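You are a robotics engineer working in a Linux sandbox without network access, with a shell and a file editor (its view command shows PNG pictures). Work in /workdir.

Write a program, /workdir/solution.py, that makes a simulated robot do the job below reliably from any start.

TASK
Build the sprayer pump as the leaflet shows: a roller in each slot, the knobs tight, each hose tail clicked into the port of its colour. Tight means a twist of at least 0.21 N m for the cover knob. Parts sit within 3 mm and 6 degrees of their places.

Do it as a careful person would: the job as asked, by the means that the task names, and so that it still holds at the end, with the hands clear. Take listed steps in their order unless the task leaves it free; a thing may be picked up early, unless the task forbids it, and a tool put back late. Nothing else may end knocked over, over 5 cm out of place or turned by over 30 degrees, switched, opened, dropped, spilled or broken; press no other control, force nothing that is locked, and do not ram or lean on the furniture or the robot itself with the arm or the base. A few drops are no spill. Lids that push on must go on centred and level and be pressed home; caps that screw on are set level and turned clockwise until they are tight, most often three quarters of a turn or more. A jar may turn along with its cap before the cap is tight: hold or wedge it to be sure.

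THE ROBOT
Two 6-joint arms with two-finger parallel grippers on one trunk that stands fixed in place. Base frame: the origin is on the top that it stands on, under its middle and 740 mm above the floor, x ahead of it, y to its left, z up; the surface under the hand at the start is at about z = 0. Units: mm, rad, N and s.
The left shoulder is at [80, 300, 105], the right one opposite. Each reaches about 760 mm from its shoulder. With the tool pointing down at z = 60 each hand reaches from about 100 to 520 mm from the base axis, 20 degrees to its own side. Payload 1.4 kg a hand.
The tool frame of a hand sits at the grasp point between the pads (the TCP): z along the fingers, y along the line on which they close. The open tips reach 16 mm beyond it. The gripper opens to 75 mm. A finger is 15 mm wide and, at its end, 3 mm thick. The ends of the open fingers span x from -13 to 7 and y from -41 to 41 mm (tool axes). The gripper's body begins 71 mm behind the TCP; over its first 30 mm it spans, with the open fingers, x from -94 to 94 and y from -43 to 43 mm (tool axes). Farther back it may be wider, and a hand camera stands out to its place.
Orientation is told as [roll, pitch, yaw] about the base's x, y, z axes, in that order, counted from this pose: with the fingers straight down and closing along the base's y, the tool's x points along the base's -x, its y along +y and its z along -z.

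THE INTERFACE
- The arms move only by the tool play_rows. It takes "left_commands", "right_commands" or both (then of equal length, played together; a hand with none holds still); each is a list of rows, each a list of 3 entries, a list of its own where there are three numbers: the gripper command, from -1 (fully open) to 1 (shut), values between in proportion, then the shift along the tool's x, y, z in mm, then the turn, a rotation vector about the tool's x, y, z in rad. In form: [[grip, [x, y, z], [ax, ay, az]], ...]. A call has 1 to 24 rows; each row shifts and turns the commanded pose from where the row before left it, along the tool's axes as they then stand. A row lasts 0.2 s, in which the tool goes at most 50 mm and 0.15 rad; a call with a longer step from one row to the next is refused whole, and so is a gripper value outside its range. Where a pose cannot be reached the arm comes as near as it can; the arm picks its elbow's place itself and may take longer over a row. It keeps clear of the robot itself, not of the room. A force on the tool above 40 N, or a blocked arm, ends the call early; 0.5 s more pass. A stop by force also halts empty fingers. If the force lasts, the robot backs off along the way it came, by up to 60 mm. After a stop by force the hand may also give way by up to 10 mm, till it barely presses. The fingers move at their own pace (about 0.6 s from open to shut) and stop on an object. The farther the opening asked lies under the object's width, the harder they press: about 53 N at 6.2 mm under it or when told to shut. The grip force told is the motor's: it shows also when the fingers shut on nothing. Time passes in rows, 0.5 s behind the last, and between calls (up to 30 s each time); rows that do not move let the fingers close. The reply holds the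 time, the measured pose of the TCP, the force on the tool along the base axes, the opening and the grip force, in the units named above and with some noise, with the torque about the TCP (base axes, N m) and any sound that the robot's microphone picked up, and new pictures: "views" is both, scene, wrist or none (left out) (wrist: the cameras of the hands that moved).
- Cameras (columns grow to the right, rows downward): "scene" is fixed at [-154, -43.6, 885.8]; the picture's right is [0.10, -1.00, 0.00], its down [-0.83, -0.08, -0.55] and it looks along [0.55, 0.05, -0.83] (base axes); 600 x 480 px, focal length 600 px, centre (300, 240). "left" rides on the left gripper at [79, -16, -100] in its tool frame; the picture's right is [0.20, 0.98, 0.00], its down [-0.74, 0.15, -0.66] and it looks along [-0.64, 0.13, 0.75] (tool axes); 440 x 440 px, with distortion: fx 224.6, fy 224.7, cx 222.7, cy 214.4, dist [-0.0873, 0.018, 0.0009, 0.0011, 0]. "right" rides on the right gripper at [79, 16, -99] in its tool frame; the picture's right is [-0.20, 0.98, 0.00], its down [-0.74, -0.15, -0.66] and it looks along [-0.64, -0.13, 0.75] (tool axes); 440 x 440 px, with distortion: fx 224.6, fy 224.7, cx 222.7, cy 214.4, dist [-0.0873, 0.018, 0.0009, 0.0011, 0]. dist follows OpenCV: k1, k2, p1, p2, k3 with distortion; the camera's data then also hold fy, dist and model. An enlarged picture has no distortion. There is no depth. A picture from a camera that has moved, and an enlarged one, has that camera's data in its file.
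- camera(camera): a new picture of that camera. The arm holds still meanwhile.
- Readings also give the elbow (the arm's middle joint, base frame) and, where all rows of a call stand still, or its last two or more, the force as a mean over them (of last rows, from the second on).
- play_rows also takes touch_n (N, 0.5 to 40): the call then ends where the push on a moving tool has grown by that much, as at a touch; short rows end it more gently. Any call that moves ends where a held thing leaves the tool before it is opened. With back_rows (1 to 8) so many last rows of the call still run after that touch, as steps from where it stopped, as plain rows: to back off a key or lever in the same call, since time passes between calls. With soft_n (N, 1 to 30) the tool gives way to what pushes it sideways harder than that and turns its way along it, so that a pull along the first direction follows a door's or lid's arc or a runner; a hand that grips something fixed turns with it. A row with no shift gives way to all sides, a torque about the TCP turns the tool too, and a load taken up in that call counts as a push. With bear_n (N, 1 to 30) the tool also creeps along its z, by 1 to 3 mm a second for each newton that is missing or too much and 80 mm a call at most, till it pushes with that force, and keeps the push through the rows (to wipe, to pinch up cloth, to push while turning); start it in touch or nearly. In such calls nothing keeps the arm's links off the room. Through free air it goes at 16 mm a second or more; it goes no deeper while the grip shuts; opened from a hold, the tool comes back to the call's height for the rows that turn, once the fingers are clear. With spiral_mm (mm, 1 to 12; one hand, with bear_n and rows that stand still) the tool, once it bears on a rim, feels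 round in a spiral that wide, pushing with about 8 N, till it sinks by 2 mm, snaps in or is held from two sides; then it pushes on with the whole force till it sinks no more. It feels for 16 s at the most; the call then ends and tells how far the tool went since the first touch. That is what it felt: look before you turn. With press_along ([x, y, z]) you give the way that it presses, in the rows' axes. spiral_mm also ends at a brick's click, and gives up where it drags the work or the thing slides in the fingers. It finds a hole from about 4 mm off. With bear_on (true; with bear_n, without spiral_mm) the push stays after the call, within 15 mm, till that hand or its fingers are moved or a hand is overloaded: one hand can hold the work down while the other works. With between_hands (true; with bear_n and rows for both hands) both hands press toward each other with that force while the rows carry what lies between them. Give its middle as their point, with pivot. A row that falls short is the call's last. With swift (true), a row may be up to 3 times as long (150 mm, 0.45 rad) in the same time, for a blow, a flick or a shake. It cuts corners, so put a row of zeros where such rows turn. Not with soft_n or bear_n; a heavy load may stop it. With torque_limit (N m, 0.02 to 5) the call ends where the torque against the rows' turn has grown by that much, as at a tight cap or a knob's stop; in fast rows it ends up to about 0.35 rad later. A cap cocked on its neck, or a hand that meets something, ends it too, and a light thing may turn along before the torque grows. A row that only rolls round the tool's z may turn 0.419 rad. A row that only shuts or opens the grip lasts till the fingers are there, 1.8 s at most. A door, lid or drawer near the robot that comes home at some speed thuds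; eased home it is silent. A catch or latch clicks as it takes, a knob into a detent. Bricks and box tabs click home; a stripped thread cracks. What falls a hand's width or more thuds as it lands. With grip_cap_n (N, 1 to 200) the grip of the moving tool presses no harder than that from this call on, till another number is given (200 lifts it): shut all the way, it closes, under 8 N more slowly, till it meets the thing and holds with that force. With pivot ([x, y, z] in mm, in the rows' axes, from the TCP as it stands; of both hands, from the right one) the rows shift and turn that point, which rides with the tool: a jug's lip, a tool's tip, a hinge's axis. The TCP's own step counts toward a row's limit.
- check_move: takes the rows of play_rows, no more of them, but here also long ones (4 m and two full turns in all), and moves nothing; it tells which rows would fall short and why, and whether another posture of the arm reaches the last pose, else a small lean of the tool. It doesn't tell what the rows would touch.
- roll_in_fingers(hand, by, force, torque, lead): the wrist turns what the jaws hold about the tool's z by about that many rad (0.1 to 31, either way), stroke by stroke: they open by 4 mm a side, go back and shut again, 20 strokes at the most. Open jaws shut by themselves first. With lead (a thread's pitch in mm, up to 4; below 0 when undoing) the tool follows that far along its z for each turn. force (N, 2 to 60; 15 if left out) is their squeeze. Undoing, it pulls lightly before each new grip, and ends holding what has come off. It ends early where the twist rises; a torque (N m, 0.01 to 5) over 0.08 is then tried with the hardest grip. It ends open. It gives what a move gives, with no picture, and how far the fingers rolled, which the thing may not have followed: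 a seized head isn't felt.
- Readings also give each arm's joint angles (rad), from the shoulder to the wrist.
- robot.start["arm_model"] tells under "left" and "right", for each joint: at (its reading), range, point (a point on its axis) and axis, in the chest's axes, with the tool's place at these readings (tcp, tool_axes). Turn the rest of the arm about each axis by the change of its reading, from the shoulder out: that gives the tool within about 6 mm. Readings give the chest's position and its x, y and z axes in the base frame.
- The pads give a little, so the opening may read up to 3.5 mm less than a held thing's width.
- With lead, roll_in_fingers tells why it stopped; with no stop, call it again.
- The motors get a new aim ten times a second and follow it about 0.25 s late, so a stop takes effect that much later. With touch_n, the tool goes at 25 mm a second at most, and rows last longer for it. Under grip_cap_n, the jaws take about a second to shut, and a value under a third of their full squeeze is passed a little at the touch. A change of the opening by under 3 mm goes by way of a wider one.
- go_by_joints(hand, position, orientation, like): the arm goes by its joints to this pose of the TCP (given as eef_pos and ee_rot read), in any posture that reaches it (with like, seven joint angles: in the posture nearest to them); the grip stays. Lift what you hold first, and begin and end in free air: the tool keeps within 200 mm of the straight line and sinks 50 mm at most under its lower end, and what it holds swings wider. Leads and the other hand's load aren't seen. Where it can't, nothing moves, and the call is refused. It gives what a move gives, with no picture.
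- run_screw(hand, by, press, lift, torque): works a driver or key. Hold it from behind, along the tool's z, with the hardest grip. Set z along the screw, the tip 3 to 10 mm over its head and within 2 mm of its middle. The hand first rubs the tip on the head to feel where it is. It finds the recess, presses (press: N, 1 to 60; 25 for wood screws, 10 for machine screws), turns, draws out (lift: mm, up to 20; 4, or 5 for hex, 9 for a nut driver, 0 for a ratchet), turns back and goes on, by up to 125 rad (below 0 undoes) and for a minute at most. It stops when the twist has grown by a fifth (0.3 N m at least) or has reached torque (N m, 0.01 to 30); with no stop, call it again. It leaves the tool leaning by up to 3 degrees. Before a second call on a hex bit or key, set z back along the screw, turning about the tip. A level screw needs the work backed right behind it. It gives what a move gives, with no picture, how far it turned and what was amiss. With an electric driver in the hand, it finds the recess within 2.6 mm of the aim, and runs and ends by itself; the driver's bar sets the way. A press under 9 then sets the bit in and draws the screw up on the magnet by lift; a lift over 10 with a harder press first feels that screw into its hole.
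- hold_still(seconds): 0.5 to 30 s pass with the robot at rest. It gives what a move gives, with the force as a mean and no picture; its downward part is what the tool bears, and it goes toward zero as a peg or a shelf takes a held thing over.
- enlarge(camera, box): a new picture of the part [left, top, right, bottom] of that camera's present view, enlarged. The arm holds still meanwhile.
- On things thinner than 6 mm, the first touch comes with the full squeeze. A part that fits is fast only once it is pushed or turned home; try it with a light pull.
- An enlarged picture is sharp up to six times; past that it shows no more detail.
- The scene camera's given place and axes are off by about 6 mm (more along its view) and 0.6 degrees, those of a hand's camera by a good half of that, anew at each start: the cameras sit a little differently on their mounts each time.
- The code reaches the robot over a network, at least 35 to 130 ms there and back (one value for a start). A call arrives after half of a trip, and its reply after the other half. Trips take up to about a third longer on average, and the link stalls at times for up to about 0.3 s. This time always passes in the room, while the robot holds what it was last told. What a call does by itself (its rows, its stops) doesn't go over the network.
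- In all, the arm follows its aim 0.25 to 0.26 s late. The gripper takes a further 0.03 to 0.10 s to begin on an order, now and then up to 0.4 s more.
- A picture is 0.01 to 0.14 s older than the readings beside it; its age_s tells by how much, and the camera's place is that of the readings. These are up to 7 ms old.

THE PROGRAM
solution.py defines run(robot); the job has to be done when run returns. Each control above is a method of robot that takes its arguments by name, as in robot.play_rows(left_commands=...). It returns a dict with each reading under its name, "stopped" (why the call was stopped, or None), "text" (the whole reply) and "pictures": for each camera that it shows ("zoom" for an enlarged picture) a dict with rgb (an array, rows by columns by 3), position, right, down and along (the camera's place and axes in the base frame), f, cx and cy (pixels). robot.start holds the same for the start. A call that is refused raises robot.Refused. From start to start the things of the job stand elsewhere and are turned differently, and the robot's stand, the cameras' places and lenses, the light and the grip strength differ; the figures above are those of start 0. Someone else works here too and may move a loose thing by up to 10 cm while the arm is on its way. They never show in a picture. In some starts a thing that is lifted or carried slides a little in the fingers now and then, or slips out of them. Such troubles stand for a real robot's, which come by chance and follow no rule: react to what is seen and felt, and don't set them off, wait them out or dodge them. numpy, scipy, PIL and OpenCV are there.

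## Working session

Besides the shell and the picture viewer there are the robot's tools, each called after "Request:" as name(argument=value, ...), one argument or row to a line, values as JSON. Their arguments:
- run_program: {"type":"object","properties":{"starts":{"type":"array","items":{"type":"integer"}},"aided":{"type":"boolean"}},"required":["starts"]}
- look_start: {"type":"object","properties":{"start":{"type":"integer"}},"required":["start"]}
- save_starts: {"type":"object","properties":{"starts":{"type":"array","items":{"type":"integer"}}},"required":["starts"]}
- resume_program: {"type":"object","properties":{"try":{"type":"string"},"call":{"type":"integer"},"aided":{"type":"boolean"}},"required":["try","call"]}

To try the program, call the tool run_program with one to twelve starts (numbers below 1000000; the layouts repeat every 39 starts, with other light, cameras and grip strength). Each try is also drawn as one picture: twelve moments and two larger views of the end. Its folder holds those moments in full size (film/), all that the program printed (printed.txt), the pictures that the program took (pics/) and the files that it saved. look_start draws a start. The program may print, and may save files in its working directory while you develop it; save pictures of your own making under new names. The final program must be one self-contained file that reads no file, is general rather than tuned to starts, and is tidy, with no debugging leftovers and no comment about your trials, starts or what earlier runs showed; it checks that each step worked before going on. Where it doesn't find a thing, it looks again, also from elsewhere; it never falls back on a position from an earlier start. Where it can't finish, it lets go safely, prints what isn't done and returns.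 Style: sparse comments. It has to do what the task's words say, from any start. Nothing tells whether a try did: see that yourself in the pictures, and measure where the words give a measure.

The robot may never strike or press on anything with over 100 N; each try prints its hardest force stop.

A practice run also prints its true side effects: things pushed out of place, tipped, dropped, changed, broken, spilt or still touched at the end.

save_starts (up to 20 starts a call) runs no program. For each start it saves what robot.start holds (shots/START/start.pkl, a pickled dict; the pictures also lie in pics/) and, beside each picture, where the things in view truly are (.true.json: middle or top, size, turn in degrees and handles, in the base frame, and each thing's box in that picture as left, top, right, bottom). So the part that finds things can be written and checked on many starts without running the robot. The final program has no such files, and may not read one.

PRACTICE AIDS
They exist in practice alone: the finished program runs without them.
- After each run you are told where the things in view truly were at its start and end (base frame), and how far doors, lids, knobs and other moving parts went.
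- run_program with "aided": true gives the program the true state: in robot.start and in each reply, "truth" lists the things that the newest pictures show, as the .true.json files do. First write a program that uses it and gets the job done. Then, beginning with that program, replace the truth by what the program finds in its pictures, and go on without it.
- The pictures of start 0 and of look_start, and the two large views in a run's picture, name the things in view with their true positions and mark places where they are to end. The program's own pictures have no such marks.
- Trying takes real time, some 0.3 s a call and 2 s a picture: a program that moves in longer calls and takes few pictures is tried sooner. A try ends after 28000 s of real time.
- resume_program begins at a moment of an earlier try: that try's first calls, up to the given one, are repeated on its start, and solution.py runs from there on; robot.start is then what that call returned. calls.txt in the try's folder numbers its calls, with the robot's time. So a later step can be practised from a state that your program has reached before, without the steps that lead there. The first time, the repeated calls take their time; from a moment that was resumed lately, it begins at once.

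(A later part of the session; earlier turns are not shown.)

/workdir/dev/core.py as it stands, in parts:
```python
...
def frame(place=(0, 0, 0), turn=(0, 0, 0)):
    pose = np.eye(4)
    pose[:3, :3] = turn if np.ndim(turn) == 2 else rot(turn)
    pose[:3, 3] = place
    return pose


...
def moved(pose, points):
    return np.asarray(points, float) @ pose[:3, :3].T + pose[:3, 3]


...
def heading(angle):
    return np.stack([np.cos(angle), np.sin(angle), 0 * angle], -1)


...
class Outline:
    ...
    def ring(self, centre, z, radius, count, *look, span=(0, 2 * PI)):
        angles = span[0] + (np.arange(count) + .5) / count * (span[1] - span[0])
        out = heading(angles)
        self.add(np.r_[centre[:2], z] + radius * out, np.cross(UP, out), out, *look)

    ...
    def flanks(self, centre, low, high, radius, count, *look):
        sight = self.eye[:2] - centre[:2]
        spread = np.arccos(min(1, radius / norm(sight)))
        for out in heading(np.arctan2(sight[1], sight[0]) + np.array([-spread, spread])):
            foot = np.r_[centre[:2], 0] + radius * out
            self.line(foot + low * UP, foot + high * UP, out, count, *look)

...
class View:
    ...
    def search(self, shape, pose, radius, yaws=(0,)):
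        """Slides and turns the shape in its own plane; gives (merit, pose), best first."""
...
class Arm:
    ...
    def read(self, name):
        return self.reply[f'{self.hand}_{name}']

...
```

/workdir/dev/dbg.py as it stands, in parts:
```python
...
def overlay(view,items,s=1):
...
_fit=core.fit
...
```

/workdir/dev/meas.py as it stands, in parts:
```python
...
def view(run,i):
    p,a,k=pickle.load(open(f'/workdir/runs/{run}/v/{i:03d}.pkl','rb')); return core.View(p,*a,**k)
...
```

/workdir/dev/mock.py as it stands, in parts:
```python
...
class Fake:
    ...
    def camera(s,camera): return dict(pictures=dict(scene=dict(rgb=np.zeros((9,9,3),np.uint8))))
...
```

```bash
cd /workdir && for s in 2 5; do echo == $s; grep -n "STEP rotor" runs/025_start$s/dbg.txt; awk '/STEP rotor/{f=1} f{print; n++} n>42{exit}' runs/025_start$s/dbg.txt | cut -c1-210; done; ls runs/025_start2; cat runs/025_start2/printed.txt
```

```text
== 2
116:STEP rotor call 49 t 92 19:19:18
STEP rotor call 49 t 92 19:19:18
PLAN rotor (-186.54 60.70 106.00 yaw 0.1 lean 0.00 0.00) -> (0.00 -5.00 116.50 yaw 0.0 lean 0.00 0.00) tilt 0.42 swing -0.31 0.06 room 19.0 cpu 6.1
  50  104.4 n19 tip  -186.3  60.5 147.1 lag   1.1  -1.5   0.4 |  -0.6  -0.1   0.7 F   4.3  -5.9  -2.1 Tz 0.09 s0 -1.0 w 37.8 0.0  
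  fit v25 rotor (-185.49 60.19 106.85 yaw -0.0 lean 0.07 -0.43) d [0.05 -1.50 0.85 | 0.43 0.07 -0.11] share 0.97 n 155
  52  106.0 n3  tip  -187.5  63.3 117.4 lag  -1.6   2.6   2.3 |   0.6   0.5   0.6 F   5.4 -10.4  -5.1 Tz 0.03 s0 -0.2 w 37.8 0.0  
  53  106.8 n1  tip  -187.2  61.4 114.7 lag  -1.4   0.8  -0.4 |  -0.0   0.1   0.4 F   6.3  -8.4  -4.9 Tz 0.06 s0 -0.2 w 37.8 0.1  
  54  107.7 n1  tip  -185.0  58.3 110.2 lag   0.6  -2.0  -4.7 |  -0.8  -0.2   0.3 F  -2.5   6.6   1.0 Tz 0.03 s0 -0.2 w 37.8 0.1  
  55  108.5 n1  tip  -185.8  61.7 115.9 lag  -0.0   1.1   0.8 |   0.1   0.2   0.2 F   2.1  -4.2  -4.0 Tz 0.07 s0 0.2 w 37.8 0.1  
  56  109.2 n1  tip  -185.9  60.7 114.6 lag  -0.1   0.1  -0.4 |  -0.1   0.1   0.2 F  -4.9  11.1   3.8 Tz 0.03 s0 1.0 w 37.8 0.0  
  fit v26 rotor (-185.54 60.59 107.56 yaw 0.1 lean 0.04 -0.21) d [-0.04 -0.55 0.71 | 0.21 0.04 0.12] share 0.95 n 151
  58  110.8 n4  tip  -183.5  54.9  76.8 lag   2.0  -5.4  -0.7 |  -1.1  -0.5   0.1 F  -4.1   7.4   3.3 Tz 0.05 s0 1.0 w 37.8 0.0  
  59  111.7 n1  tip  -186.3  61.8  80.6 lag  -0.7   1.1   3.0 |   0.1   0.2   0.1 F  -2.7   4.9   1.6 Tz 0.07 s0 0.2 w 37.8 0.0  
  60  112.5 n1  tip  -185.2  59.9  76.6 lag   0.4  -0.7  -0.9 |  -0.2  -0.1   0.1 F  -0.7   1.4   0.1 Tz 0.07 s0 0.2 w 37.8 0.0  
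  fit v27 rotor (-185.57 60.21 108.15 yaw 0.2 lean 0.07 -0.10) d [-0.03 -0.38 0.58 | 0.10 0.07 0.07] share 0.97 n 153
  62  114.0 n3  tip  -184.6  59.9  75.8 lag   0.9  -0.6  -1.7 |  -0.4  -0.0  -0.0 F  -6.1   9.1   5.1 Tz 0.04 s0 1.0 w 15.5 59.6  
  63  115.2 n3  foot -186.8  66.3  37.3 lag  -1.4   4.6  -0.3 |   1.2   0.3  -0.3 F   5.9 -12.1  -8.9 Tz 0.02 s0 0.2 w 15.3 60.5  
  fit v28 rotor (-186.47 64.45 129.81 yaw 2.4 lean 0.78 -0.44) d [-0.24 -0.10 0.52 | -0.65 0.42 2.56] share 0.25 n 32
  fit v28 rotor (-179.27 62.63 132.17 yaw -0.7 lean 2.47 -17.85) d [-0.28 1.02 0.86 | 0.02 -0.04 -0.91] share 0.26 n 34
  fit v28 rotor (-180.95 71.92 129.59 yaw 1.6 lean 1.17 -1.07) d [0.43 -0.36 0.19 | -0.01 0.79 1.71] share 0.23 n 30
  fit v28 rotor (-181.32 68.59 132.04 yaw 2.3 lean 1.55 -8.42) d [-0.22 0.26 0.95 | -1.17 0.10 2.38] share 0.20 n 26
  hold (tool frame) top [-13.1    0.25 -12.78] foot [23.97  0.36 71.42] vs plan [-0.28 0.19 1.62 | 0.29 0.11 0.01]
  RET pick None
  65  119.4 n16 foot  -1.8  -1.6  81.3 lag  -1.4   2.5   2.7 |   0.6   0.3  -0.4 F  -1.4   1.4   6.9 Tz -0.11 s0 1.0 w 15.3 60.5  
  66  120.2 n1  foot  -2.5   3.4  80.3 lag  -1.8   6.3   1.6 |   1.6   0.6  -0.4 F  -2.7   6.0   8.2 Tz -0.10 s0 1.0 w 15.4 60.0  
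  67  121.0 n1  foot  -2.3   3.7  80.4 lag  -1.4   5.8   1.6 |   2.2   0.7  -0.5 F  -1.9   6.9   7.0 Tz -0.03 s0 1.0 w 15.4 60.5  
  68  121.8 n1  foot  -1.9   2.6  81.0 lag  -0.8   3.5   2.0 |   3.1   0.9  -0.5 F  -2.2   7.5   8.0 Tz -0.10 s0 1.0 w 15.4 60.6  
  69  122.5 n1  foot  -0.6  -2.5  82.9 lag   0.8  -1.1   4.0 |   2.8   1.1  -0.6 F  -2.2   6.5   4.1 Tz 0.03 s0 1.0 w 15.5 60.4  
  70  123.3 n1  foot  -0.7  -3.3  82.9 lag   0.7  -1.8   4.0 |   2.7   1.1  -0.6 F  -1.5   6.3   5.0 Tz 0.08 s0 1.0 w 15.3 60.1  
  71  124.0 n1  foot  -0.1  -3.4  83.0 lag   1.4  -1.8   4.1 |   2.6   1.2  -0.6 F  -3.8  -3.1   0.8 Tz -0.05 s0 1.0 w 15.3 60.0  
  72  124.8 n1  foot  -0.0  -3.5  82.7 lag   1.4  -1.7   3.8 |   2.5   1.2  -0.6 F  -3.1  -2.2   5.7 Tz -0.07 s0 1.0 w 15.3 59.8  
  73  125.6 n1  foot  -0.6  -1.8  82.0 lag   1.0  -0.0   3.1 |   2.5   1.3  -0.7 F  -3.4  -5.3   6.3 Tz -0.02 s0 1.0 w 15.3 60.1  
  74  126.5 n2  foot  -4.3  12.2  76.7 lag  -1.8  10.6   7.2 |   5.0   2.0  -0.3 F  -2.9   4.8  11.6 Tz -0.01 s0 0.6 w 15.1 59.8  
  fit v29 rotor (-1.49 3.85 168.28 yaw 0.7 lean 1.19 -5.19) d [-0.35 -0.24 0.03 | 0.15 -0.79 1.03] share 0.32 n 41
  fit v29 rotor (1.24 -10.91 164.59 yaw 0.7 lean 4.26 -21.74) d [0.09 0.55 -0.37 | 0.22 0.28 0.27] share 0.36 n 46
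  fit v29 rotor (6.56 7.77 167.12 yaw 0.5 lean 1.28 -1.53) d [-0.98 4.58 -1.20 | -3.51 -0.70 0.76] share 0.30 n 44
  fit v29 rotor (1.88 -6.01 167.18 yaw 1.3 lean 4.53 -14.56) d [1.81 -0.98 0.26 | 1.17 1.52 1.00] share 0.35 n 43
  hold (tool frame) top [-13.1    0.25 -12.78] foot [23.97  0.36 71.42] vs plan [-0.28 0.19 1.62 | 0.29 0.11 0.01]
  fit v30 pump (0.14 -1.69 1.06 yaw 0.1 lean -0.05 0.06) d [0.14 -1.69 1.06 | -0.06 -0.05 0.09] share 0.09 n 20
  ERR rotor ahead 21.16 aside -2.12 z 22.20
  RET fetch 
  77  127.7 n1  foot  -3.6   9.8  79.6 lag  -1.1   6.4   9.8 |   4.9   2.0  -0.5 F  -3.8   3.1   2.0 Tz 0.02 s0 1.0 w 15.1 59.5  
  78  128.5 n1  foot  -3.1   8.8  79.1 lag  -0.5   5.4  11.8 |   4.9   2.0  -0.5 F  -4.4   7.0   9.0 Tz -0.02 s0 1.0 w 15.3 59.7  
  79  129.4 n1  foot  -2.8   8.5  79.1 lag   0.1   5.1  12.2 |   4.9   2.3  -0.6 F  -5.0   6.4   9.6 Tz -0.04 s0 1.0 w 15.3 59.5  
== 5
113:STEP rotor call 49 t 92 19:19:18
STEP rotor call 49 t 92 19:19:18
PLAN rotor (-185.72 61.91 106.00 yaw 0.1 lean 0.00 0.00) -> (0.00 -5.00 116.50 yaw 0.0 lean 0.00 0.00) tilt 0.42 swing -0.19 0.17 room 19.0 cpu 6.1
  50  105.6 n19 tip  -186.5  61.3 146.7 lag  -0.0  -1.9  -0.0 |  -0.6  -0.1   0.3 F   3.4  -5.3  -0.9 Tz 0.09 s0 -1.0 w 38.2 0.1  
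  fit v25 rotor (-185.42 60.33 108.05 yaw 0.1 lean 0.25 -0.24) d [1.29 -1.57 2.05 | 0.24 0.25 0.00] share 0.98 n 158
  52  107.2 n3  tip  -189.0  64.3 118.1 lag  -3.2   3.3   1.7 |   0.8   0.6   0.3 F   5.2  -8.7  -4.7 Tz 0.08 s0 -1.0 w 38.2 0.1  
  53  108.1 n1  tip  -187.3  61.7 114.5 lag  -1.6   1.0  -1.8 |  -0.0   0.2   0.2 F   1.3  -2.0  -2.4 Tz 0.04 s0 0.2 w 38.2 0.1  
  54  108.9 n1  tip  -186.2  59.8 114.4 lag  -0.6  -0.9  -1.8 |  -0.3  -0.0   0.2 F  -6.4  10.3   4.5 Tz 0.01 s0 1.0 w 38.2 0.0  
  55  109.7 n1  tip  -185.1  59.7 116.4 lag   0.5  -1.0   0.2 |  -0.3   0.0   0.1 F   0.9  -3.3  -4.5 Tz -0.01 s0 1.0 w 38.2 0.1  
  fit v26 rotor (-185.20 60.87 108.63 yaw -0.0 lean 0.24 -0.29) d [0.22 -0.42 0.57 | 0.29 0.24 -0.13] share 0.95 n 154
  fit v26 rotor (-185.21 60.88 108.62 yaw -0.0 lean 0.23 -0.29) d [0.25 -0.39 0.57 | 0.28 0.25 5.59] share 0.96 n 155
  57  111.4 n4  tip  -181.4  55.6  80.9 lag   3.7  -5.0   2.4 |  -0.9  -0.4   0.1 F   0.2  -0.2   2.7 Tz 0.08 s0 1.0 w 38.2 0.1  
  58  112.2 n1  tip  -183.2  58.6  79.2 lag   2.0  -2.1   0.7 |  -0.6  -0.1  -0.1 F   6.2 -10.4  -3.8 Tz 0.07 s0 0.2 w 38.2 0.1  
  59  113.2 n1  tip  -185.0  61.8  79.3 lag   0.3   0.9   0.6 |  -0.1   0.1   0.0 F   5.4  -9.1  -3.3 Tz 0.03 s0 -0.2 w 38.2 0.0  
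  fit v27 rotor (-185.66 60.37 108.53 yaw 0.1 lean 0.20 -0.22) d [0.48 -0.51 -0.09 | 0.22 0.20 0.10] share 0.96 n 153
  61  114.9 n3  tip  -185.0  61.4  77.3 lag   0.2   0.5  -1.3 |  -0.0   0.2  -0.2 F  -5.3   7.6   4.9 Tz 0.01 s0 -0.2 w 15.7 56.5  
  62  116.1 n3  foot -188.1  68.0  36.8 lag  -1.9   5.9   0.1 |   1.3   0.5  -0.1 F   5.8 -11.3  -2.5 Tz 0.05 s0 -0.2 w 15.2 57.3  
  fit v28 rotor (-186.96 66.25 129.79 yaw -0.9 lean 0.64 -0.99) d [0.07 0.60 0.99 | -0.46 -0.01 -0.64] share 0.35 n 44
  fit v28 rotor (-190.88 67.72 129.91 yaw 0.8 lean 7.27 -16.39) d [1.64 2.40 -2.16 | -1.41 2.38 -0.29] share 0.38 n 45
  fit v28 rotor (-185.81 58.40 127.55 yaw 0.3 lean -2.26 0.04) d [-3.59 1.49 -1.04 | -1.49 -2.90 0.64] share 0.38 n 52
  fit v28 rotor (-195.13 69.51 125.18 yaw 0.7 lean -1.43 7.45) d [-0.65 2.01 -2.25 | -0.60 0.09 0.86] share 0.21 n 31
  hold (tool frame) top [-10.93   0.64 -11.18] foot [26.42  0.5  72.9 ] vs plan [-0.33 -1.23 -0.73 | 0.13 -0.06 0.08]
  RET pick None
  64  120.4 n16 foot   0.6 -16.6  76.3 lag   0.2  -8.5  -2.0 |  -2.4  -0.3  -0.5 F  -1.7   5.0   4.8 Tz -0.04 s0 1.0 w 15.2 56.9  
  65  121.2 n1  foot   1.0  -7.4  77.1 lag   0.7  -1.5  -1.3 |  -0.6  -0.2  -0.1 F  -1.1   2.9  -1.7 Tz -0.08 s0 1.0 w 15.2 56.9  
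  66  122.0 n1  foot   0.7  -6.2  77.2 lag   0.7  -0.6  -1.3 |  -0.4  -0.0   0.1 F  -0.7  -1.1  -5.2 Tz -0.03 s0 -0.6 w 15.2 57.3  
  67  123.1 n2  foot  -1.1   6.2  73.5 lag  -0.8   8.6   4.7 |   1.9   0.2   0.1 F  -0.3   6.1   5.3 Tz 0.00 s0 0.2 w 15.0 56.9  
  fit v29 rotor (-1.04 1.54 166.14 yaw -2.7 lean -0.49 -1.12) d [-0.25 -1.57 0.80 | -0.80 -0.68 -2.76] share 0.37 n 47
  fit v29 rotor (-1.83 4.26 168.02 yaw 3.5 lean 6.22 -17.24) d [1.49 1.13 -0.22 | -0.93 1.68 2.25] share 0.37 n 39
  fit v29 rotor (-7.60 12.54 166.26 yaw 0.5 lean 3.33 -12.09) d [0.33 -0.03 -2.09 | 1.96 0.94 -0.01] share 0.26 n 28
  fit v29 rotor (10.34 1.64 166.75 yaw 1.3 lean -3.34 14.43) d [1.26 -2.07 1.06 | 0.08 0.89 0.88] share 0.32 n 49
  hold (tool frame) top [-10.93   0.64 -11.18] foot [26.42  0.5  72.9 ] vs plan [-0.33 -1.23 -0.73 | 0.13 -0.06 0.08]
  fit v30 pump (-1.18 -0.11 -0.14 yaw 0.2 lean 0.08 0.04) d [-1.18 -0.11 -0.14 | -0.04 0.08 0.16] share 0.71 n 146
  ERR rotor ahead 15.52 aside -2.34 z 20.69
  RET fetch 
  70  124.4 n1  foot  -1.2   7.8  73.3 lag   0.2   6.7   5.9 |   3.1   0.2   0.0 F   0.8   3.1   3.2 Tz -0.01 s0 -0.6 w 14.8 56.3  
  71  125.3 n1  foot  -1.3   7.9  73.2 lag   0.3   5.7   7.7 |   3.9   0.3  -0.0 F   1.2   6.4   6.1 Tz -0.01 s0 -0.6 w 14.8 56.9  
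  72  126.2 n1  foot  -1.0   8.1  73.7 lag   0.6   5.2   9.4 |   4.5   0.4   0.0 F   1.8   7.8   6.0 Tz -0.08 s0 -1.0 w 14.8 57.0  
  73  127.0 n1  foot  -1.1   8.2  73.7 lag   0.4   5.0  10.6 |   4.7   0.3  -0.1 F   0.3   6.6   7.2 Tz -0.03 s0 -1.0 w 14.8 57.0  
  RET lower 49.30126402219008
  74  128.7 n5  foot   0.2 -12.6  87.6 lag   1.4 -10.6   1.9 |   0.9   0.0   0.1 F   0.8  -8.6 -11.0 Tz -0.06 s0 -1.0 w 14.8 56.9  
  75  129.5 n1  foot  -0.7 -15.0  85.9 lag   0.4 -12.4   3.2 |   0.4  -0.1   0.4 F   1.0   2.2   1.6 Tz -0.01 s0 -1.0 w 14.8 57.3  
  fit v31 rotor (-0.35 -16.11 177.83 yaw -0.2 lean 0.19 0.37) d [0.27 -0.54 -0.04 | -0.73 0.17 -0.77] share 0.34 n 44
  fit v31 rotor (-2.00 -8.38 182.51 yaw 1.7 lean 4.36 -14.48) d [-0.75 1.84 -0.05 | -2.28 -0.17 0.58] share 0.32 n 33
calls.txt
dbg.txt
film
film.png
pics
printed.txt
rec_213.jpg
solution.py
v
rotor: it would not go in
Stopped: it slipped out of the fingers
Not done: rotor, roller 1, roller 2, roller 3, roller 4, roller 5, roller 6, cover, bearing, knob 1, knob 2, knob 3, green hose tail, red hose tail
```

```bash
cd /workdir && cat dev/stats.py; cat dev/mock.py; cat dev/meas.py; cat dev/m_tail.py
```

```text
import re,glob,sys,collections,numpy as np
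np.set_printoptions(suppress=True,precision=2,linewidth=200)
run=sys.argv[1]
ERR=collections.defaultdict(list); SEAT=collections.defaultdict(list); SH=collections.defaultdict(list); LOW=collections.defaultdict(list); TIME=collections.defaultdict(list); TR=collections.defaultdict(list)
for d in sorted(glob.glob(f'/workdir/runs/{run}_start*'),key=lambda p:int(p.split('start')[1])):
    s=d.split('start')[1]; step=None; L=open(d+'/dbg.txt').read().split('\n'); t0=None
    for i,l in enumerate(L):
        if l.startswith('STEP'):
            t=float(l.split(' t ')[1].split()[0])
            if step: TIME[kind].append(t-t0)
            step=l[5:].split(' call')[0]; kind=step.split()[0] if 'tail' not in step else 'tail'; t0=t
        if not step: continue
        m=re.search(r'ERR (\w+) ahead (\S+) aside (\S+) z (\S+)',l)
        if m and abs(float(m[4]))<8: ERR[m[1]].append([float(x) for x in m.groups()[1:]])
        m=re.search(r'fit v(\d+) (\w+) .* d \[(.*) \| (.*)\] share (\S+) n (\d+)',l)
        if m:
            held=L[i+1].startswith('  hold'); seat=L[i+1].startswith('  SEAT')
            if held or seat or 'pump' in m[2] or 'seated' in m[2]: SH[m[2]+('/held' if held else '/seat' if seat else '')].append((float(m[5]),int(m[6])))
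            a=np.array((m[3]+' '+m[4]).split(),float)
            if held and (np.abs(a[:3]).max()>2 or np.abs(a[3:5]).max()>2.5) and float(m[5])>.5: print('slide?',s,step,'v'+m[1],a,m[5])
        m=re.search(r'SEAT (.*) (\[.*\]|None)',l)
        if m:
            if m[2]=='None': print('no seat',s,step)
            else: SEAT[kind].append(np.array(m[2][1:-1].split(),float))
        m=re.search(r'SEATT .* true \[(.*?)\] (\S+) (\S+) \[(.*)\]',l)
        if m:
            p=np.array(m[1].split(),float); TR[kind].append([np.hypot(p[0],p[1]+5) if kind=='roller' else p[0] if kind in('rotor','cover','bearing') else 0,p[2],float(m[3])])
        m=re.search(r'RET lower (\S+)',l)
        if m: LOW[kind].append(round(float(m[1]),1))
        if l.startswith('FAIL') and not L[i-1].startswith('FAIL'): print(s,step,l)
for k,v in ERR.items(): v=np.array(v); print('ERR',k,len(v),v.mean(0),v.std(0),np.abs(v).max(0))
for k,v in SH.items(): v=np.array(v); print('SHARE',k,len(v),np.percentile(v[:,0],[0,10,50]),np.percentile(v[:,1],[0,10,50]))
for k,v in SEAT.items(): v=np.array(v); print('SEAT',k,len(v),v.mean(0),v.std(0),np.abs(v).max(0))
for k,v in TR.items(): v=np.array(v); print('TRUE',k,v.min(0),v.mean(0),v.max(0))
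if len(sys.argv)>2:
    for k,v in LOW.items(): print('LOW',k,sorted(v))
print({k:round(np.mean(v)) for k,v in TIME.items()})
import sys,os,pickle; sys.path.insert(0,'/workdir/dev'); os.makedirs('/tmp/mock',exist_ok=True); os.chdir('/tmp/mock'); open('dbg.txt','w')
import dbg; dbg.SAVE=False
from dbg import *
class Fake:
    class Refused(Exception): pass
    start={}
    def __init__(s): s.t=0; s.w=75; s.k=0; s.tz=.1
    def reply(s,stop=None,text=''):
        a=s.job.arm; q=a.solve(s.pose,s.q,a.chain); s.q=q; ang=np.zeros(len(a.used)); ang[a.used]=q
        return dict(clock=s.t,left_eef_pos=s.pose[:3,3],left_ee_rot=Rotation.from_matrix(s.pose[:3,:3]@DOWNWARD).as_euler('xyz'),left_force=[0,0,2],left_torque=[0,0,s.tz],left_grip_width=s.w,left_grip_force=0,stopped=stop,text=text,**{'left_joint angles':ang})
    def play_rows(s,left_commands,**o):
        assert 0<len(left_commands)<=24
        for g,d,r in left_commands:
            assert norm(d)<=50 and (norm(r)<=.15 or o.get('swift')),(d,r); s.pose=s.pose@frame(d,r); s.t+=.2
        s.t+=.7; s.w=(1-g)*37.5 if g<1 else s.want-1.5
        if 'torque_limit' in o:
            s.k+=1; s.tz=.1
            if s.k%5==0: s.tz=.6; return s.reply('torque')
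        return s.reply(text='heard: snap\n')
    def enlarge(s,camera,box):
        C=s.pose@s.job.arm.told_mount
        return dict(pictures=dict(zoom=dict(rgb=np.zeros((440,440,3),np.uint8),f=500,cx=220,cy=220,position=C[:3,3],right=C[:3,0],down=C[:3,1],along=C[:3,2])))
    def camera(s,camera): return dict(pictures=dict(scene=dict(rgb=np.zeros((9,9,3),np.uint8))))
def make(path='/workdir/runs/024_start1/ck_survey.pkl'):
    f=Fake(); job=restore(f,path); f.job=job; f.pose=job.arm.told(); f.q=job.arm.motors
    fresh=core.Job.__new__(core.Job)
    job.arm.least,job.arm.sound=-np.inf,''
    for t in job.loose: t.home=t.pose
    _c=core.Arm.clasp
    def clasp(s,w,*a,**k): f.want=w; return _c(s,w,*a,**k)
    core.Arm.clasp=clasp
    core.fit=lambda sights,prior,*a,**k: Fit(prior,.9,200)
    core.seek=lambda view,part,place,radius,yaws=None: Fit(upright(place,0 if yaws is None else yaws[0]),.9,200)
    return job
if __name__=='__main__':
    job=make()
    for name,step in job.steps(): job.attempt(name,step)
    job.travel(job.lookout(job.arm.bearing(MID)+.5))
import sys,pickle; sys.path.insert(0,'/workdir/dev')
import dbg; dbg.SAVE=False
from dbg import *
def view(run,i):
    p,a,k=pickle.load(open(f'/workdir/runs/{run}/v/{i:03d}.pkl','rb')); return core.View(p,*a,**k)
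def bundle(items,par,free,spread,rounds=(6,4,3,3,3,3)):
    """items: [view, shape(o,p), prior pose, group, spread]; poses in a group share an offset"""
    groups=sorted({it[3] for it in items}); n=len(items)
    x=np.zeros(len(free)+6*len(groups)+6*n)
    def unpack(x):
        p=dict(par); p.update({k:par[k]+v for k,v in zip(free,x)})
        G=x[len(free):len(free)+6*len(groups)].reshape(-1,6); D=x[len(free)+6*len(groups):].reshape(-1,6)
        return p,[it[2]@frame(G[groups.index(it[3])][:3],G[groups.index(it[3])][3:])@frame(d[:3],d[3:]) for it,d in zip(items,D)],G,D
    for reach in rounds:
        p,poses,_,_=unpack(x); M=[]
        for it,P in zip(items,poses):
            v=it[0]; sh=partial(it[1],p=p); pts,pix,nor,_=v.match(sh,P,reach)
            rows=v.outline(sh,P)[:,:3]; idx=[np.argmin(norm(rows-q,axis=1)) for q in pts]
            J=[]
            for k in free:
                r2=v.outline(partial(it[1],p={**p,k:p[k]+1e-4}),P)[:,:3]; J.append((r2-rows)[idx]/1e-4 if r2.shape==rows.shape else 0*pts)
            M.append((pts,pix,nor,np.array(J).reshape(len(free),len(pts),3)))
        x0=x.copy()
        def res(x):
            p,poses,G,D=unpack(x); r=[]
            for it,P,(pts,pix,nor,J) in zip(items,poses,M):
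                e=((it[0].project(moved(P,pts+np.tensordot((x-x0)[:len(free)],J,1)))-pix)*nor).sum(1)/.5
                r.append(e/(1+(e/2)**2)**.25)
            sp=np.array(spread)[[0,0,1,2,2,3]]
            return np.concatenate(r+[x[:len(free)]/2,(D/sp).ravel()]+[G[groups.index(g)]/np.array([it[4] for it in items if it[3]==g][0])[[0,0,1,2,2,3]] for g in groups])
        x=least_squares(res,x,max_nfev=8).x
    p,poses,G,D=unpack(x); print({k:round(float(p[k]),2) for k in free})
    for it,P,d,m in zip(items,poses,D,M): print(pl(P),'dev',d[:3],np.degrees(d[3:]),len(m[0]))
    return p,poses
def sheet(items,p,poses,cols=4,s=1,path='/tmp/a.png'):
    ims=[overlay(it[0],[(partial(it[1],p=p),P)],s) for it,P in zip(items,poses)]
    ims+=[ims[0]*0]*(-len(ims)%cols); cv2.imwrite(path,np.vstack([np.hstack(ims[i:i+cols]) for i in range(0,len(ims),cols)]))
from meas import *
def tail(o,p,hue,whole):
    for out in heading(np.arange(6) * PI / 3):
        start, end = p['a'] * out - 5.5 * np.cross(UP, out), p['a'] * out + 5.5 * np.cross(UP, out)
        o.line(start + p['ht'] * UP, end + p['ht'] * UP, out, 10, hue, .25, FAR, .1)
        o.line(start + p['hb'] * UP, end + p['hb'] * UP, out, 10, hue, .25, NEAR, .1)
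    o.hide((0, 0, 9.5, -31, 0))
    if whole:
        o.rows=o.rows[(o.rows[:,2]>-35)|(np.abs(np.cross(o.eye[:2]/norm(o.eye[:2]),o.rows[:,:2]))>8)]
        o.ring(MID,p['f'],p['rf'],50,hue,.25,NEAR,.15)
    o.ring(MID, p['t'], p['rt'], 40, hue, .25, FAR, .2)
    o.ring(MID, p['ti'], p['ri'], 30, 'dark', .15, NEAR)
    o.flanks(MID, -8, -5, p['rb'], 4, hue, .25)
par=dict(a=12,ht=-31,hb=-40.5,f=-58,rf=7.8,t=0,rt=6.86,ti=-.5,ri=5.3,rb=8.2)
R='024_start1'; items=[]
for hue,x,yaw,ids in (('green',10,60,(25,26,27)),('red',70,0,(32,33,34))):
    for i in ids:
        v=view(R,i); P=upright((x,-109.5,72),np.radians(yaw))
        items.append([v,partial(tail,hue=hue,whole=0),P,hue,(3,.3,.004,.1)])
for hue,i,P in(('green',28,(8.08,-104.18,92.69,60)),('red',35,(70.44,-102.27,91.8,0))):
    v=view(R,i); items.append([v,partial(tail,hue=hue,whole=1),upright(P[:3],np.radians(P[3])),hue+str(i),(3,3,.03,.1)])
for it in items:
    if it[3] in PORTS: pass
p,poses=bundle(items,par,['ht','hb','rf','rt','ti','ri','rb','a','f'],(.4,.4,.003,.01),rounds=(9,7,5,4,3,3,3))
sheet(items,p,poses)
```

```bash
cd /workdir && python3 dev/stats.py 025 | cut -c1-200; cat > /tmp/h.py <<'E'
import re,glob,numpy as np
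np.set_printoptions(suppress=True,precision=1,linewidth=200)
for s in range(12):
    L=open(f'/workdir/runs/025_start{s}/dbg.txt').read().split('\n'); H=[]; out=[]
    for l in L+['STEP end call']:
        if l.startswith('STEP'):
            if len(H)>1:
                d=np.array(H[1])-H[0]; out.append('%s %.1f/%.1f/%.0f'%(step[:2],d[0],d[2],norm) if (norm:=np.abs(d[3:5]).max())>=0 else '')
            step=l[5:].split(' call')[0]; H=[]
        m=re.search(r'vs plan \[(.*) \| (.*)\]',l)
        if m: H.append(np.array((m[1]+' '+m[2]).split(),float))
    print(s,' '.join(out))
E
python3 /tmp/h.py
```

```text
no seat 0 roller 3
slide? 0 knob 1 v103 [-1.1  -3.41  1.82  9.48 -3.45 -0.11] 0.79
0 knob 3 FAIL pick Failure('it is no longer where it was')
no seat 1 roller 2
slide? 1 roller 4 v63 [ 0.75 -1.27 -2.37  5.84  5.46 -0.  ] 1.00
1 roller 6 FAIL fetch Failure('there is no way to hold it')
1 roller 6 FAIL fetch Failure('there is no way to hold it')
1 roller 6 FAIL fetch Failure('there is no way to hold it')
1 roller 6 FAIL fetch Failure('there is no way to hold it')
2 rotor FAIL insert Failure('it would not go in')
slide? 3 rotor v28 [ 0.53 -0.57  2.63 -0.35  0.   -0.12] 0.91
no seat 3 roller 3
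no seat 3 roller 5
3 roller 6 FAIL fetch Failure('there is no way to hold it')
3 roller 6 FAIL fetch Failure('there is no way to hold it')
3 roller 6 FAIL fetch Failure('there is no way to hold it')
3 roller 6 FAIL fetch Failure('there is no way to hold it')
no seat 4 roller 3
slide? 4 roller 4 v61 [ 2.01 -1.94 -0.23  0.31 -0.21  0.  ] 0.89
slide? 4 roller 5 v71 [ 0.15 -2.25 -1.14  0.55 -0.72  0.01] 0.89
5 rotor FAIL insert Failure('it would not go in')
5 rotor FAIL fetch Failure('it was not found')
5 rotor FAIL fetch Failure('it was not found')
5 rotor FAIL fetch Failure('it was not found')
slide? 6 roller 3 v53 [ 0.64 -2.4   0.05 -1.01  0.39 -0.  ] 0.93
no seat 7 roller 6
slide? 7 knob 1 v103 [-3.13 -1.24  2.3   1.71 -9.69  0.68] 0.72
slide? 7 knob 1 v104 [-1.27 -0.59  1.08  1.39 -8.46  0.39] 0.67
slide? 8 roller 2 v45 [ 0.48 -2.24 -0.6  -0.02 -1.02 -0.  ] 0.98
no seat 8 roller 6
8 knob 1 FAIL pick Failure('it is no longer where it was')
8 knob 1 FAIL pick Failure('it is no longer where it was')
8 knob 1 FAIL pick Failure('it is no longer where it was')
9 bearing FAIL pick Failure('it is no longer where it was')
slide? 9 knob 1 v109 [-0.91 -0.54  0.63  1.72 -9.73  0.57] 0.68
slide? 9 knob 1 v110 [-1.35 -0.41  0.8   1.4  -8.54 -0.1 ] 0.69
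no seat 10 roller 5
slide? 10 red hose tail v174 [-1.36  1.46  0.2  -0.21 -6.21  0.51] 0.73
no seat 11 roller 6
ERR rotor 20 [ 0.22 -0.15  1.17] [0.45 0.36 0.33] [0.88 0.86 1.82]
ERR roller 78 [ 0.97 -0.   -0.37] [0.45 0.5  0.58] [2.04 1.49 2.  ]
ERR cover 16 [-0.08 -0.03  0.43] [0.36 0.3  0.32] [1.02 0.58 1.16]
ERR bearing 16 [0.42 0.25 0.02] [0.41 0.6  0.47] [1.21 1.43 1.47]
ERR knob 24 [ 0.67 -0.81  1.05] [0.44 0.49 0.67] [1.48 1.51 2.47]
ERR tail 16 [ 1.03 -0.7  -0.  ] [0.92 0.43 0.72] [2.61 1.43 1.4 ]
SHARE rotor/held 55 [0.2  0.29 0.76] [26.  40.4 93. ]
SHARE pump 136 [0.09 0.69 0.74] [ 20.  108.5 157. ]
SHARE seated_rotor/seat 10 [0.9  0.91 0.92] [96.  96.  97.5]
SHARE whole_roller/held 136 [0.56 0.93 0.98] [ 8. 23. 39.]
SHARE seated_rotor 58 [0.52 0.57 0.69] [54.  59.7 71. ]
SHARE seated_roller/seat 58 [0.   0.   0.71] [ 0.  0. 20.]
SHARE cover/held 24 [0.38 0.84 0.88] [ 80.  163.9 172. ]
SHARE seated_cover/seat 8 [0.94 0.94 0.96] [127.  128.4 134. ]
SHARE bearing/held 24 [0.94 0.95 0.96] [100. 100. 102.]
SHARE closed_pump 56 [0.74 0.79 0.86] [109. 115. 148.]
SHARE seated_bearing/seat 8 [1. 1. 1.] [62. 62. 63.]
SHARE knob/held 48 [0.33 0.71 0.89] [33. 68. 85.]
SHARE knob/seat 24 [0.75 0.77 0.89] [78.  81.3 93. ]
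SHARE whole_tail/held 32 [0.28 0.31 0.81] [18.  19.1 47. ]
SHARE seated_tail/seat 16 [0.78 0.8  0.86] [42. 43. 44.]
SEAT rotor 10 [ 0.29  0.03 -0.64] [0.49 0.39 0.32] [0.88 0.9  1.17]
SEAT roller 49 [-0.01 -0.03  0.16] [0.46 0.42 0.7 ] [0.91 1.   1.6 ]
SEAT cover 8 [ 0.46  0.29 -0.6 ] [0.22 0.43 0.45] [0.81 1.13 1.64]
SEAT bearing 8 [-0.38  0.69 -1.11] [0.54 0.28 0.28] [1.48 1.03 1.54]
SEAT knob 24 [-0.95  0.09  0.41] [0.81 0.33 0.72] [2.5  0.77 1.65]
SEAT tail 16 [ 0.04  0.42 -0.56] [0.43 0.55 0.59] [0.86 1.16 1.45]
TRUE rotor [-0.7 70.   0. ] [-0.07 70.    0.  ] [ 0.7 70.   0. ]
TRUE roller [22.6 50.   0. ] [23.8 50.   0. ] [27.14 50.    0.  ]
TRUE cover [-0.7 79.   0. ] [-0.09 79.    0.  ] [ 0.7 79.   0. ]
TRUE bearing [-0.7 86.   0. ] [ 0.17 86.    0.  ] [ 0.7 86.   0. ]
TRUE knob [ 0. 88.  0.] [ 0. 88.  0.] [ 0. 88.  0.]
TRUE tail [ 0. 69.  0.] [ 0. 69.  0.] [ 0. 69.  0.]
{'rotor': 56, 'roller': 49, 'cover': 54, 'bearing': 46, 'knob': 260, 'tail': 44}
0 ro 0.0/0.1/0 ro -0.0/-0.4/0 ro 0.1/0.4/0 ro -0.0/-0.0/0 ro 0.2/0.7/0 ro -0.1/-0.0/0 ro -0.1/-0.1/0 co 0.0/0.0/0 be 0.0/0.0/0 kn 0.0/-0.1/0 kn 0.0/-0.0/0 kn -0.1/0.1/0 gr -0.2/-0.5/0 re 0.2/-0.2/0
1 ro -0.2/0.1/0 ro 0.1/0.4/0 ro 0.1/0.3/0 ro -0.1/-0.1/0 ro -0.1/-0.1/0 ro -0.1/0.0/0
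2 ro 0.0/0.0/0
3 ro 0.1/0.2/0 ro -0.2/-0.5/0 ro 0.3/0.4/0 ro -0.5/-0.5/0 ro 0.0/0.3/0 ro -0.1/0.1/0
4 ro 0.2/-0.0/0 ro 0.3/0.3/0 ro 0.3/0.5/0 ro 0.2/0.7/0 ro 0.2/0.6/0 ro 0.1/0.6/1 ro 0.0/-0.2/0 co 0.0/0.0/0 be 0.0/0.1/0 kn 0.0/-0.1/0 kn -0.1/0.0/0 kn 0.1/-0.1/0 gr -0.1/0.2/0 re 0.1/-0.0/0
5 ro 0.0/0.0/0
6 ro -0.3/0.2/0 ro 0.2/0.3/0 ro 0.3/0.4/0 ro -0.1/-0.5/0 ro -0.2/-0.3/1 ro 0.2/0.6/1 ro 0.1/-0.3/0 co 0.0/0.0/0 be -0.0/-0.0/0 kn 0.1/-0.1/0 kn 0.1/-0.1/0 kn -0.1/-0.1/0 gr -0.0/-0.0/0 re 0.2/-0.2/0
7 ro 0.0/0.0/0 ro 0.1/0.2/0 ro 0.1/0.2/0 ro -0.2/-0.5/0 ro -0.1/-0.1/0 ro 0.1/0.1/0 ro -0.2/0.4/0 co -0.0/0.0/0 be 0.0/0.1/0 kn -0.1/0.1/0 kn -0.1/0.1/0 kn -0.1/-0.1/0 gr -0.0/-0.1/0 re 0.0/0.0/0
8 ro 0.1/-0.1/0 ro 0.3/0.5/0 ro 0.0/0.0/0 ro 0.1/-0.1/0 ro -0.0/-0.0/1 ro 0.1/0.0/0 ro -0.1/0.1/0 co -0.0/-0.1/0 be -0.0/0.0/0 kn -0.0/-0.0/0 kn -0.1/0.2/1 kn -0.0/-0.2/0 gr -0.0/0.0/0 re 0.2/-0.2/0
9 ro 0.2/0.0/0 ro -0.2/-0.5/0 ro 0.2/0.3/0 ro 0.0/0.2/0 ro 0.2/0.3/0 ro -0.3/-0.5/0 ro 0.2/0.2/0 co -0.0/0.1/0 be -0.0/-0.0/0 kn 0.0/-0.0/0 kn -0.1/0.1/0 kn 0.0/-0.0/0 gr 0.0/0.1/0 re -0.0/-0.3/0
10 ro -0.1/0.2/0 ro 0.1/0.0/1 ro 0.3/1.1/0 ro 0.1/-0.2/1 ro 0.3/0.4/0 ro -0.1/-0.0/0 ro 0.1/0.1/0 co 0.1/-0.1/0 be 0.0/-0.1/0 kn 0.0/-0.3/1 kn -0.1/-0.1/0 kn -0.1/0.0/0 gr 0.0/0.0/0 re -0.1/0.3/0
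11 ro -0.1/0.0/0 ro 0.1/0.3/0 ro -0.0/0.1/0 ro -0.2/-0.6/0 ro -0.1/-0.0/1 ro -0.1/-0.0/0 ro 0.2/0.1/0 co 0.0/0.0/0 be 0.0/0.1/0 kn -0.0/0.1/0 kn 0.0/-0.0/0 kn -0.0/-0.1/0 gr 0.1/0.0/0 re 0.0/-0.2/0
```

```bash
cd /workdir && cat > dev/refit.py <<'E'
from meas import *
import glob,re
def pose_of(t):
    x,y,z,yaw,a,b=map(float,re.findall(r'-?\d+\.\d+',t)); R=rot(np.radians([-b,a,0]))@rot(UP*np.radians(yaw)); return frame((x,y,z),R)
def cases(run,name,length):
    """(dir, view id, estimated pose, true middle) for held parts"""
    out=[]
    for d in sorted(glob.glob(f'/workdir/runs/{run}_start*')):
        L=open(d+'/dbg.txt').read().split('\n')
        for i,l in enumerate(L):
            m=re.search(r'ERR (\w+) ahead (\S+) aside (\S+) z (\S+)',l)
            if m and m[1]==name and abs(float(m[4]))<8:
                j=i
                while not L[j].startswith('  hold'): j-=1
                k=j-1
                F=[]
                while L[k].startswith('  fit'):
                    F.append(re.search(r'fit v(\d+) (\w+) (\(.*?\)) .* share (\S+) n (\d+)',L[k])); k-=1
                f=F[-1]; r=d.split('/')[-1]
                if len(F)>1 and name!='tail' or float(f[4])<.5 and name!='tail': continue
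                v=view(r,int(f[1])); P=pose_of(f[3]); c=moved(P,-length/2*UP); s=P[:3,3]-v.camera[:3,3]; b=np.arctan2(s[1],s[0])
                B=np.array([heading(b),heading(b+PI/2),UP]); e=np.array(m.groups()[1:],float)
                out.append((r,int(f[1]),v,P,c-e@B,B,float(f[4]),L[i-1]))
    return out
def score(C,shape,length,show=False):
    E=[]
    for r,i,v,P,t,B,sh,_ in C:
        f=dbg._fit([(v,shape)],P,(1.5,1.5,.02,.05)); E.append([*B@(moved(f.pose,-length/2*UP)-t),*B[:2]@(moved(f.pose,-length*UP)-t),f.share,f.count])
        if show: print(r,i,np.array(E[-1]))
    E=np.array(E); print(len(E),'mean',E.mean(0),'std',E.std(0),'min',E.min(0)[-2:]); return E
E
cat > dev/r_roller.py <<'E'
from refit import *
C=cases('025','roller',31)
def sh(o,r,rt,rf,t,f):
    o.ring(MID, t, rt, 36, 'any', .3, FAR, .1)
    o.flanks(MID, -29, -3, r, 18, 'any', .3)
    o.ring(MID, f, rf, 36, 'any', .3, NEAR, .1)
for p in ((8.1,7.9,7.9,-.8,-30.3),(8.0,7.9,7.9,-.8,-30.3),(8.0,7.8,7.8,-.8,-30.2),(8.05,7.75,7.75,-.9,-30.1),(8.0,7.7,7.7,-.9,-30.1)):
    print(p); score(C,partial(sh,r=p[0],rt=p[1],rf=p[2],t=p[3],f=p[4]),31)
E
cd dev && time python3 r_roller.py
```

```text
(8.1, 7.9, 7.9, -0.8, -30.3)
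78 mean [ 0.99 -0.   -0.4   0.91  0.01  0.99 30.24] std [ 0.46  0.5   0.6   0.46  0.54  0.03 10.14] min [0.9 8. ]
(8.0, 7.9, 7.9, -0.8, -30.3)
78 mean [ 0.75  0.03 -0.04  0.76  0.03  0.98 30.22] std [ 0.6   0.5   0.86  0.56  0.54  0.02 10.21] min [0.93 8.  ]
(8.0, 7.8, 7.8, -0.8, -30.2)
78 mean [ 0.55  0.01  0.22  0.43  0.03  0.98 30.14] std [ 0.56  0.49  0.8   0.53  0.54  0.03 10.12] min [0.88 8.  ]
(8.05, 7.75, 7.75, -0.9, -30.1)
78 mean [ 0.53 -0.01  0.28  0.27  0.01  0.97 29.63] std [0.51 0.49 0.6  0.56 0.53 0.03 9.8 ] min [0.87 8.  ]
(8.0, 7.7, 7.7, -0.9, -30.1)
78 mean [ 0.35  0.    0.55  0.08  0.02  0.97 29.69] std [0.57 0.49 0.73 0.61 0.53 0.03 9.75] min [0.83 8.  ]
real	0m11.530s
user	0m7.911s
sys	0m1.792s
```

```bash
cd /workdir && cat > dev/r_roller2.py <<'E'
from refit import *
C=cases('025','roller',31)
E=score(C,whole_roller_shape,31)
o=np.argsort(E[:,-1]); pick=[o[k] for k in (0,3,8,15,25,40,60,75)]
ims=[]
for k in pick:
    r,i,v,P,t,B,sh,_=C[k]; print(r,i,E[k]); ims.append(overlay(v,[(whole_roller_shape,P)]))
cv2.imwrite('/tmp/a.png',np.vstack([np.hstack(ims[:4]),np.hstack(ims[4:])]))
for lo,hi in((0,15),(15,25),(25,35),(35,60)):
    m=(E[:,-1]>=lo)&(E[:,-1]<hi); print(lo,hi,m.sum(),E[m].mean(0),E[m].std(0))
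E
cd dev && time python3 r_roller2.py
```

```text
78 mean [ 0.99 -0.   -0.4   0.91  0.01  0.99 30.24] std [ 0.46  0.5   0.6   0.46  0.54  0.03 10.14] min [0.9 8. ]
025_start7 78 [ 1.18  0.39 -0.28  1.07  0.32  1.    8.  ]
025_start8 78 [0.72 0.65 0.13 0.64 0.64 1.   9.  ]
025_start0 54 [ 0.83 -0.43  0.45  0.8  -0.6   0.95 19.  ]
025_start4 80 [ 1.34 -0.52 -0.72  1.4  -0.61  1.   23.  ]
025_start4 54 [ 0.75  0.18  0.21  0.64  0.36  0.93 27.  ]
025_start8 70 [ 1.43  0.38 -0.65  1.26  0.76  1.   30.  ]
025_start0 46 [-0.1   0.11 -0.13 -0.12 -0.03  1.   41.  ]
025_start6 38 [ 0.42  0.19  0.47  0.33  0.15  1.   47.  ]
0 15 8 [ 0.99  0.19 -0.3   0.91  0.12  0.99 10.  ] [0.46 0.71 0.34 0.53 0.84 0.02 1.58]
15 25 9 [ 1.22 -0.41 -0.45  1.1  -0.5   0.99 22.44] [0.44 0.24 0.53 0.45 0.27 0.02 1.34]
25 35 39 [ 1.03 -0.01 -0.65  0.93  0.05  0.98 28.85] [0.4  0.53 0.55 0.38 0.56 0.03 2.21]
35 60 22 [ 0.84  0.11  0.03  0.79  0.1   0.99 43.27] [0.5  0.28 0.55 0.52 0.27 0.02 2.7 ]
real	0m3.386s
user	0m2.257s
sys	0m1.290s
```

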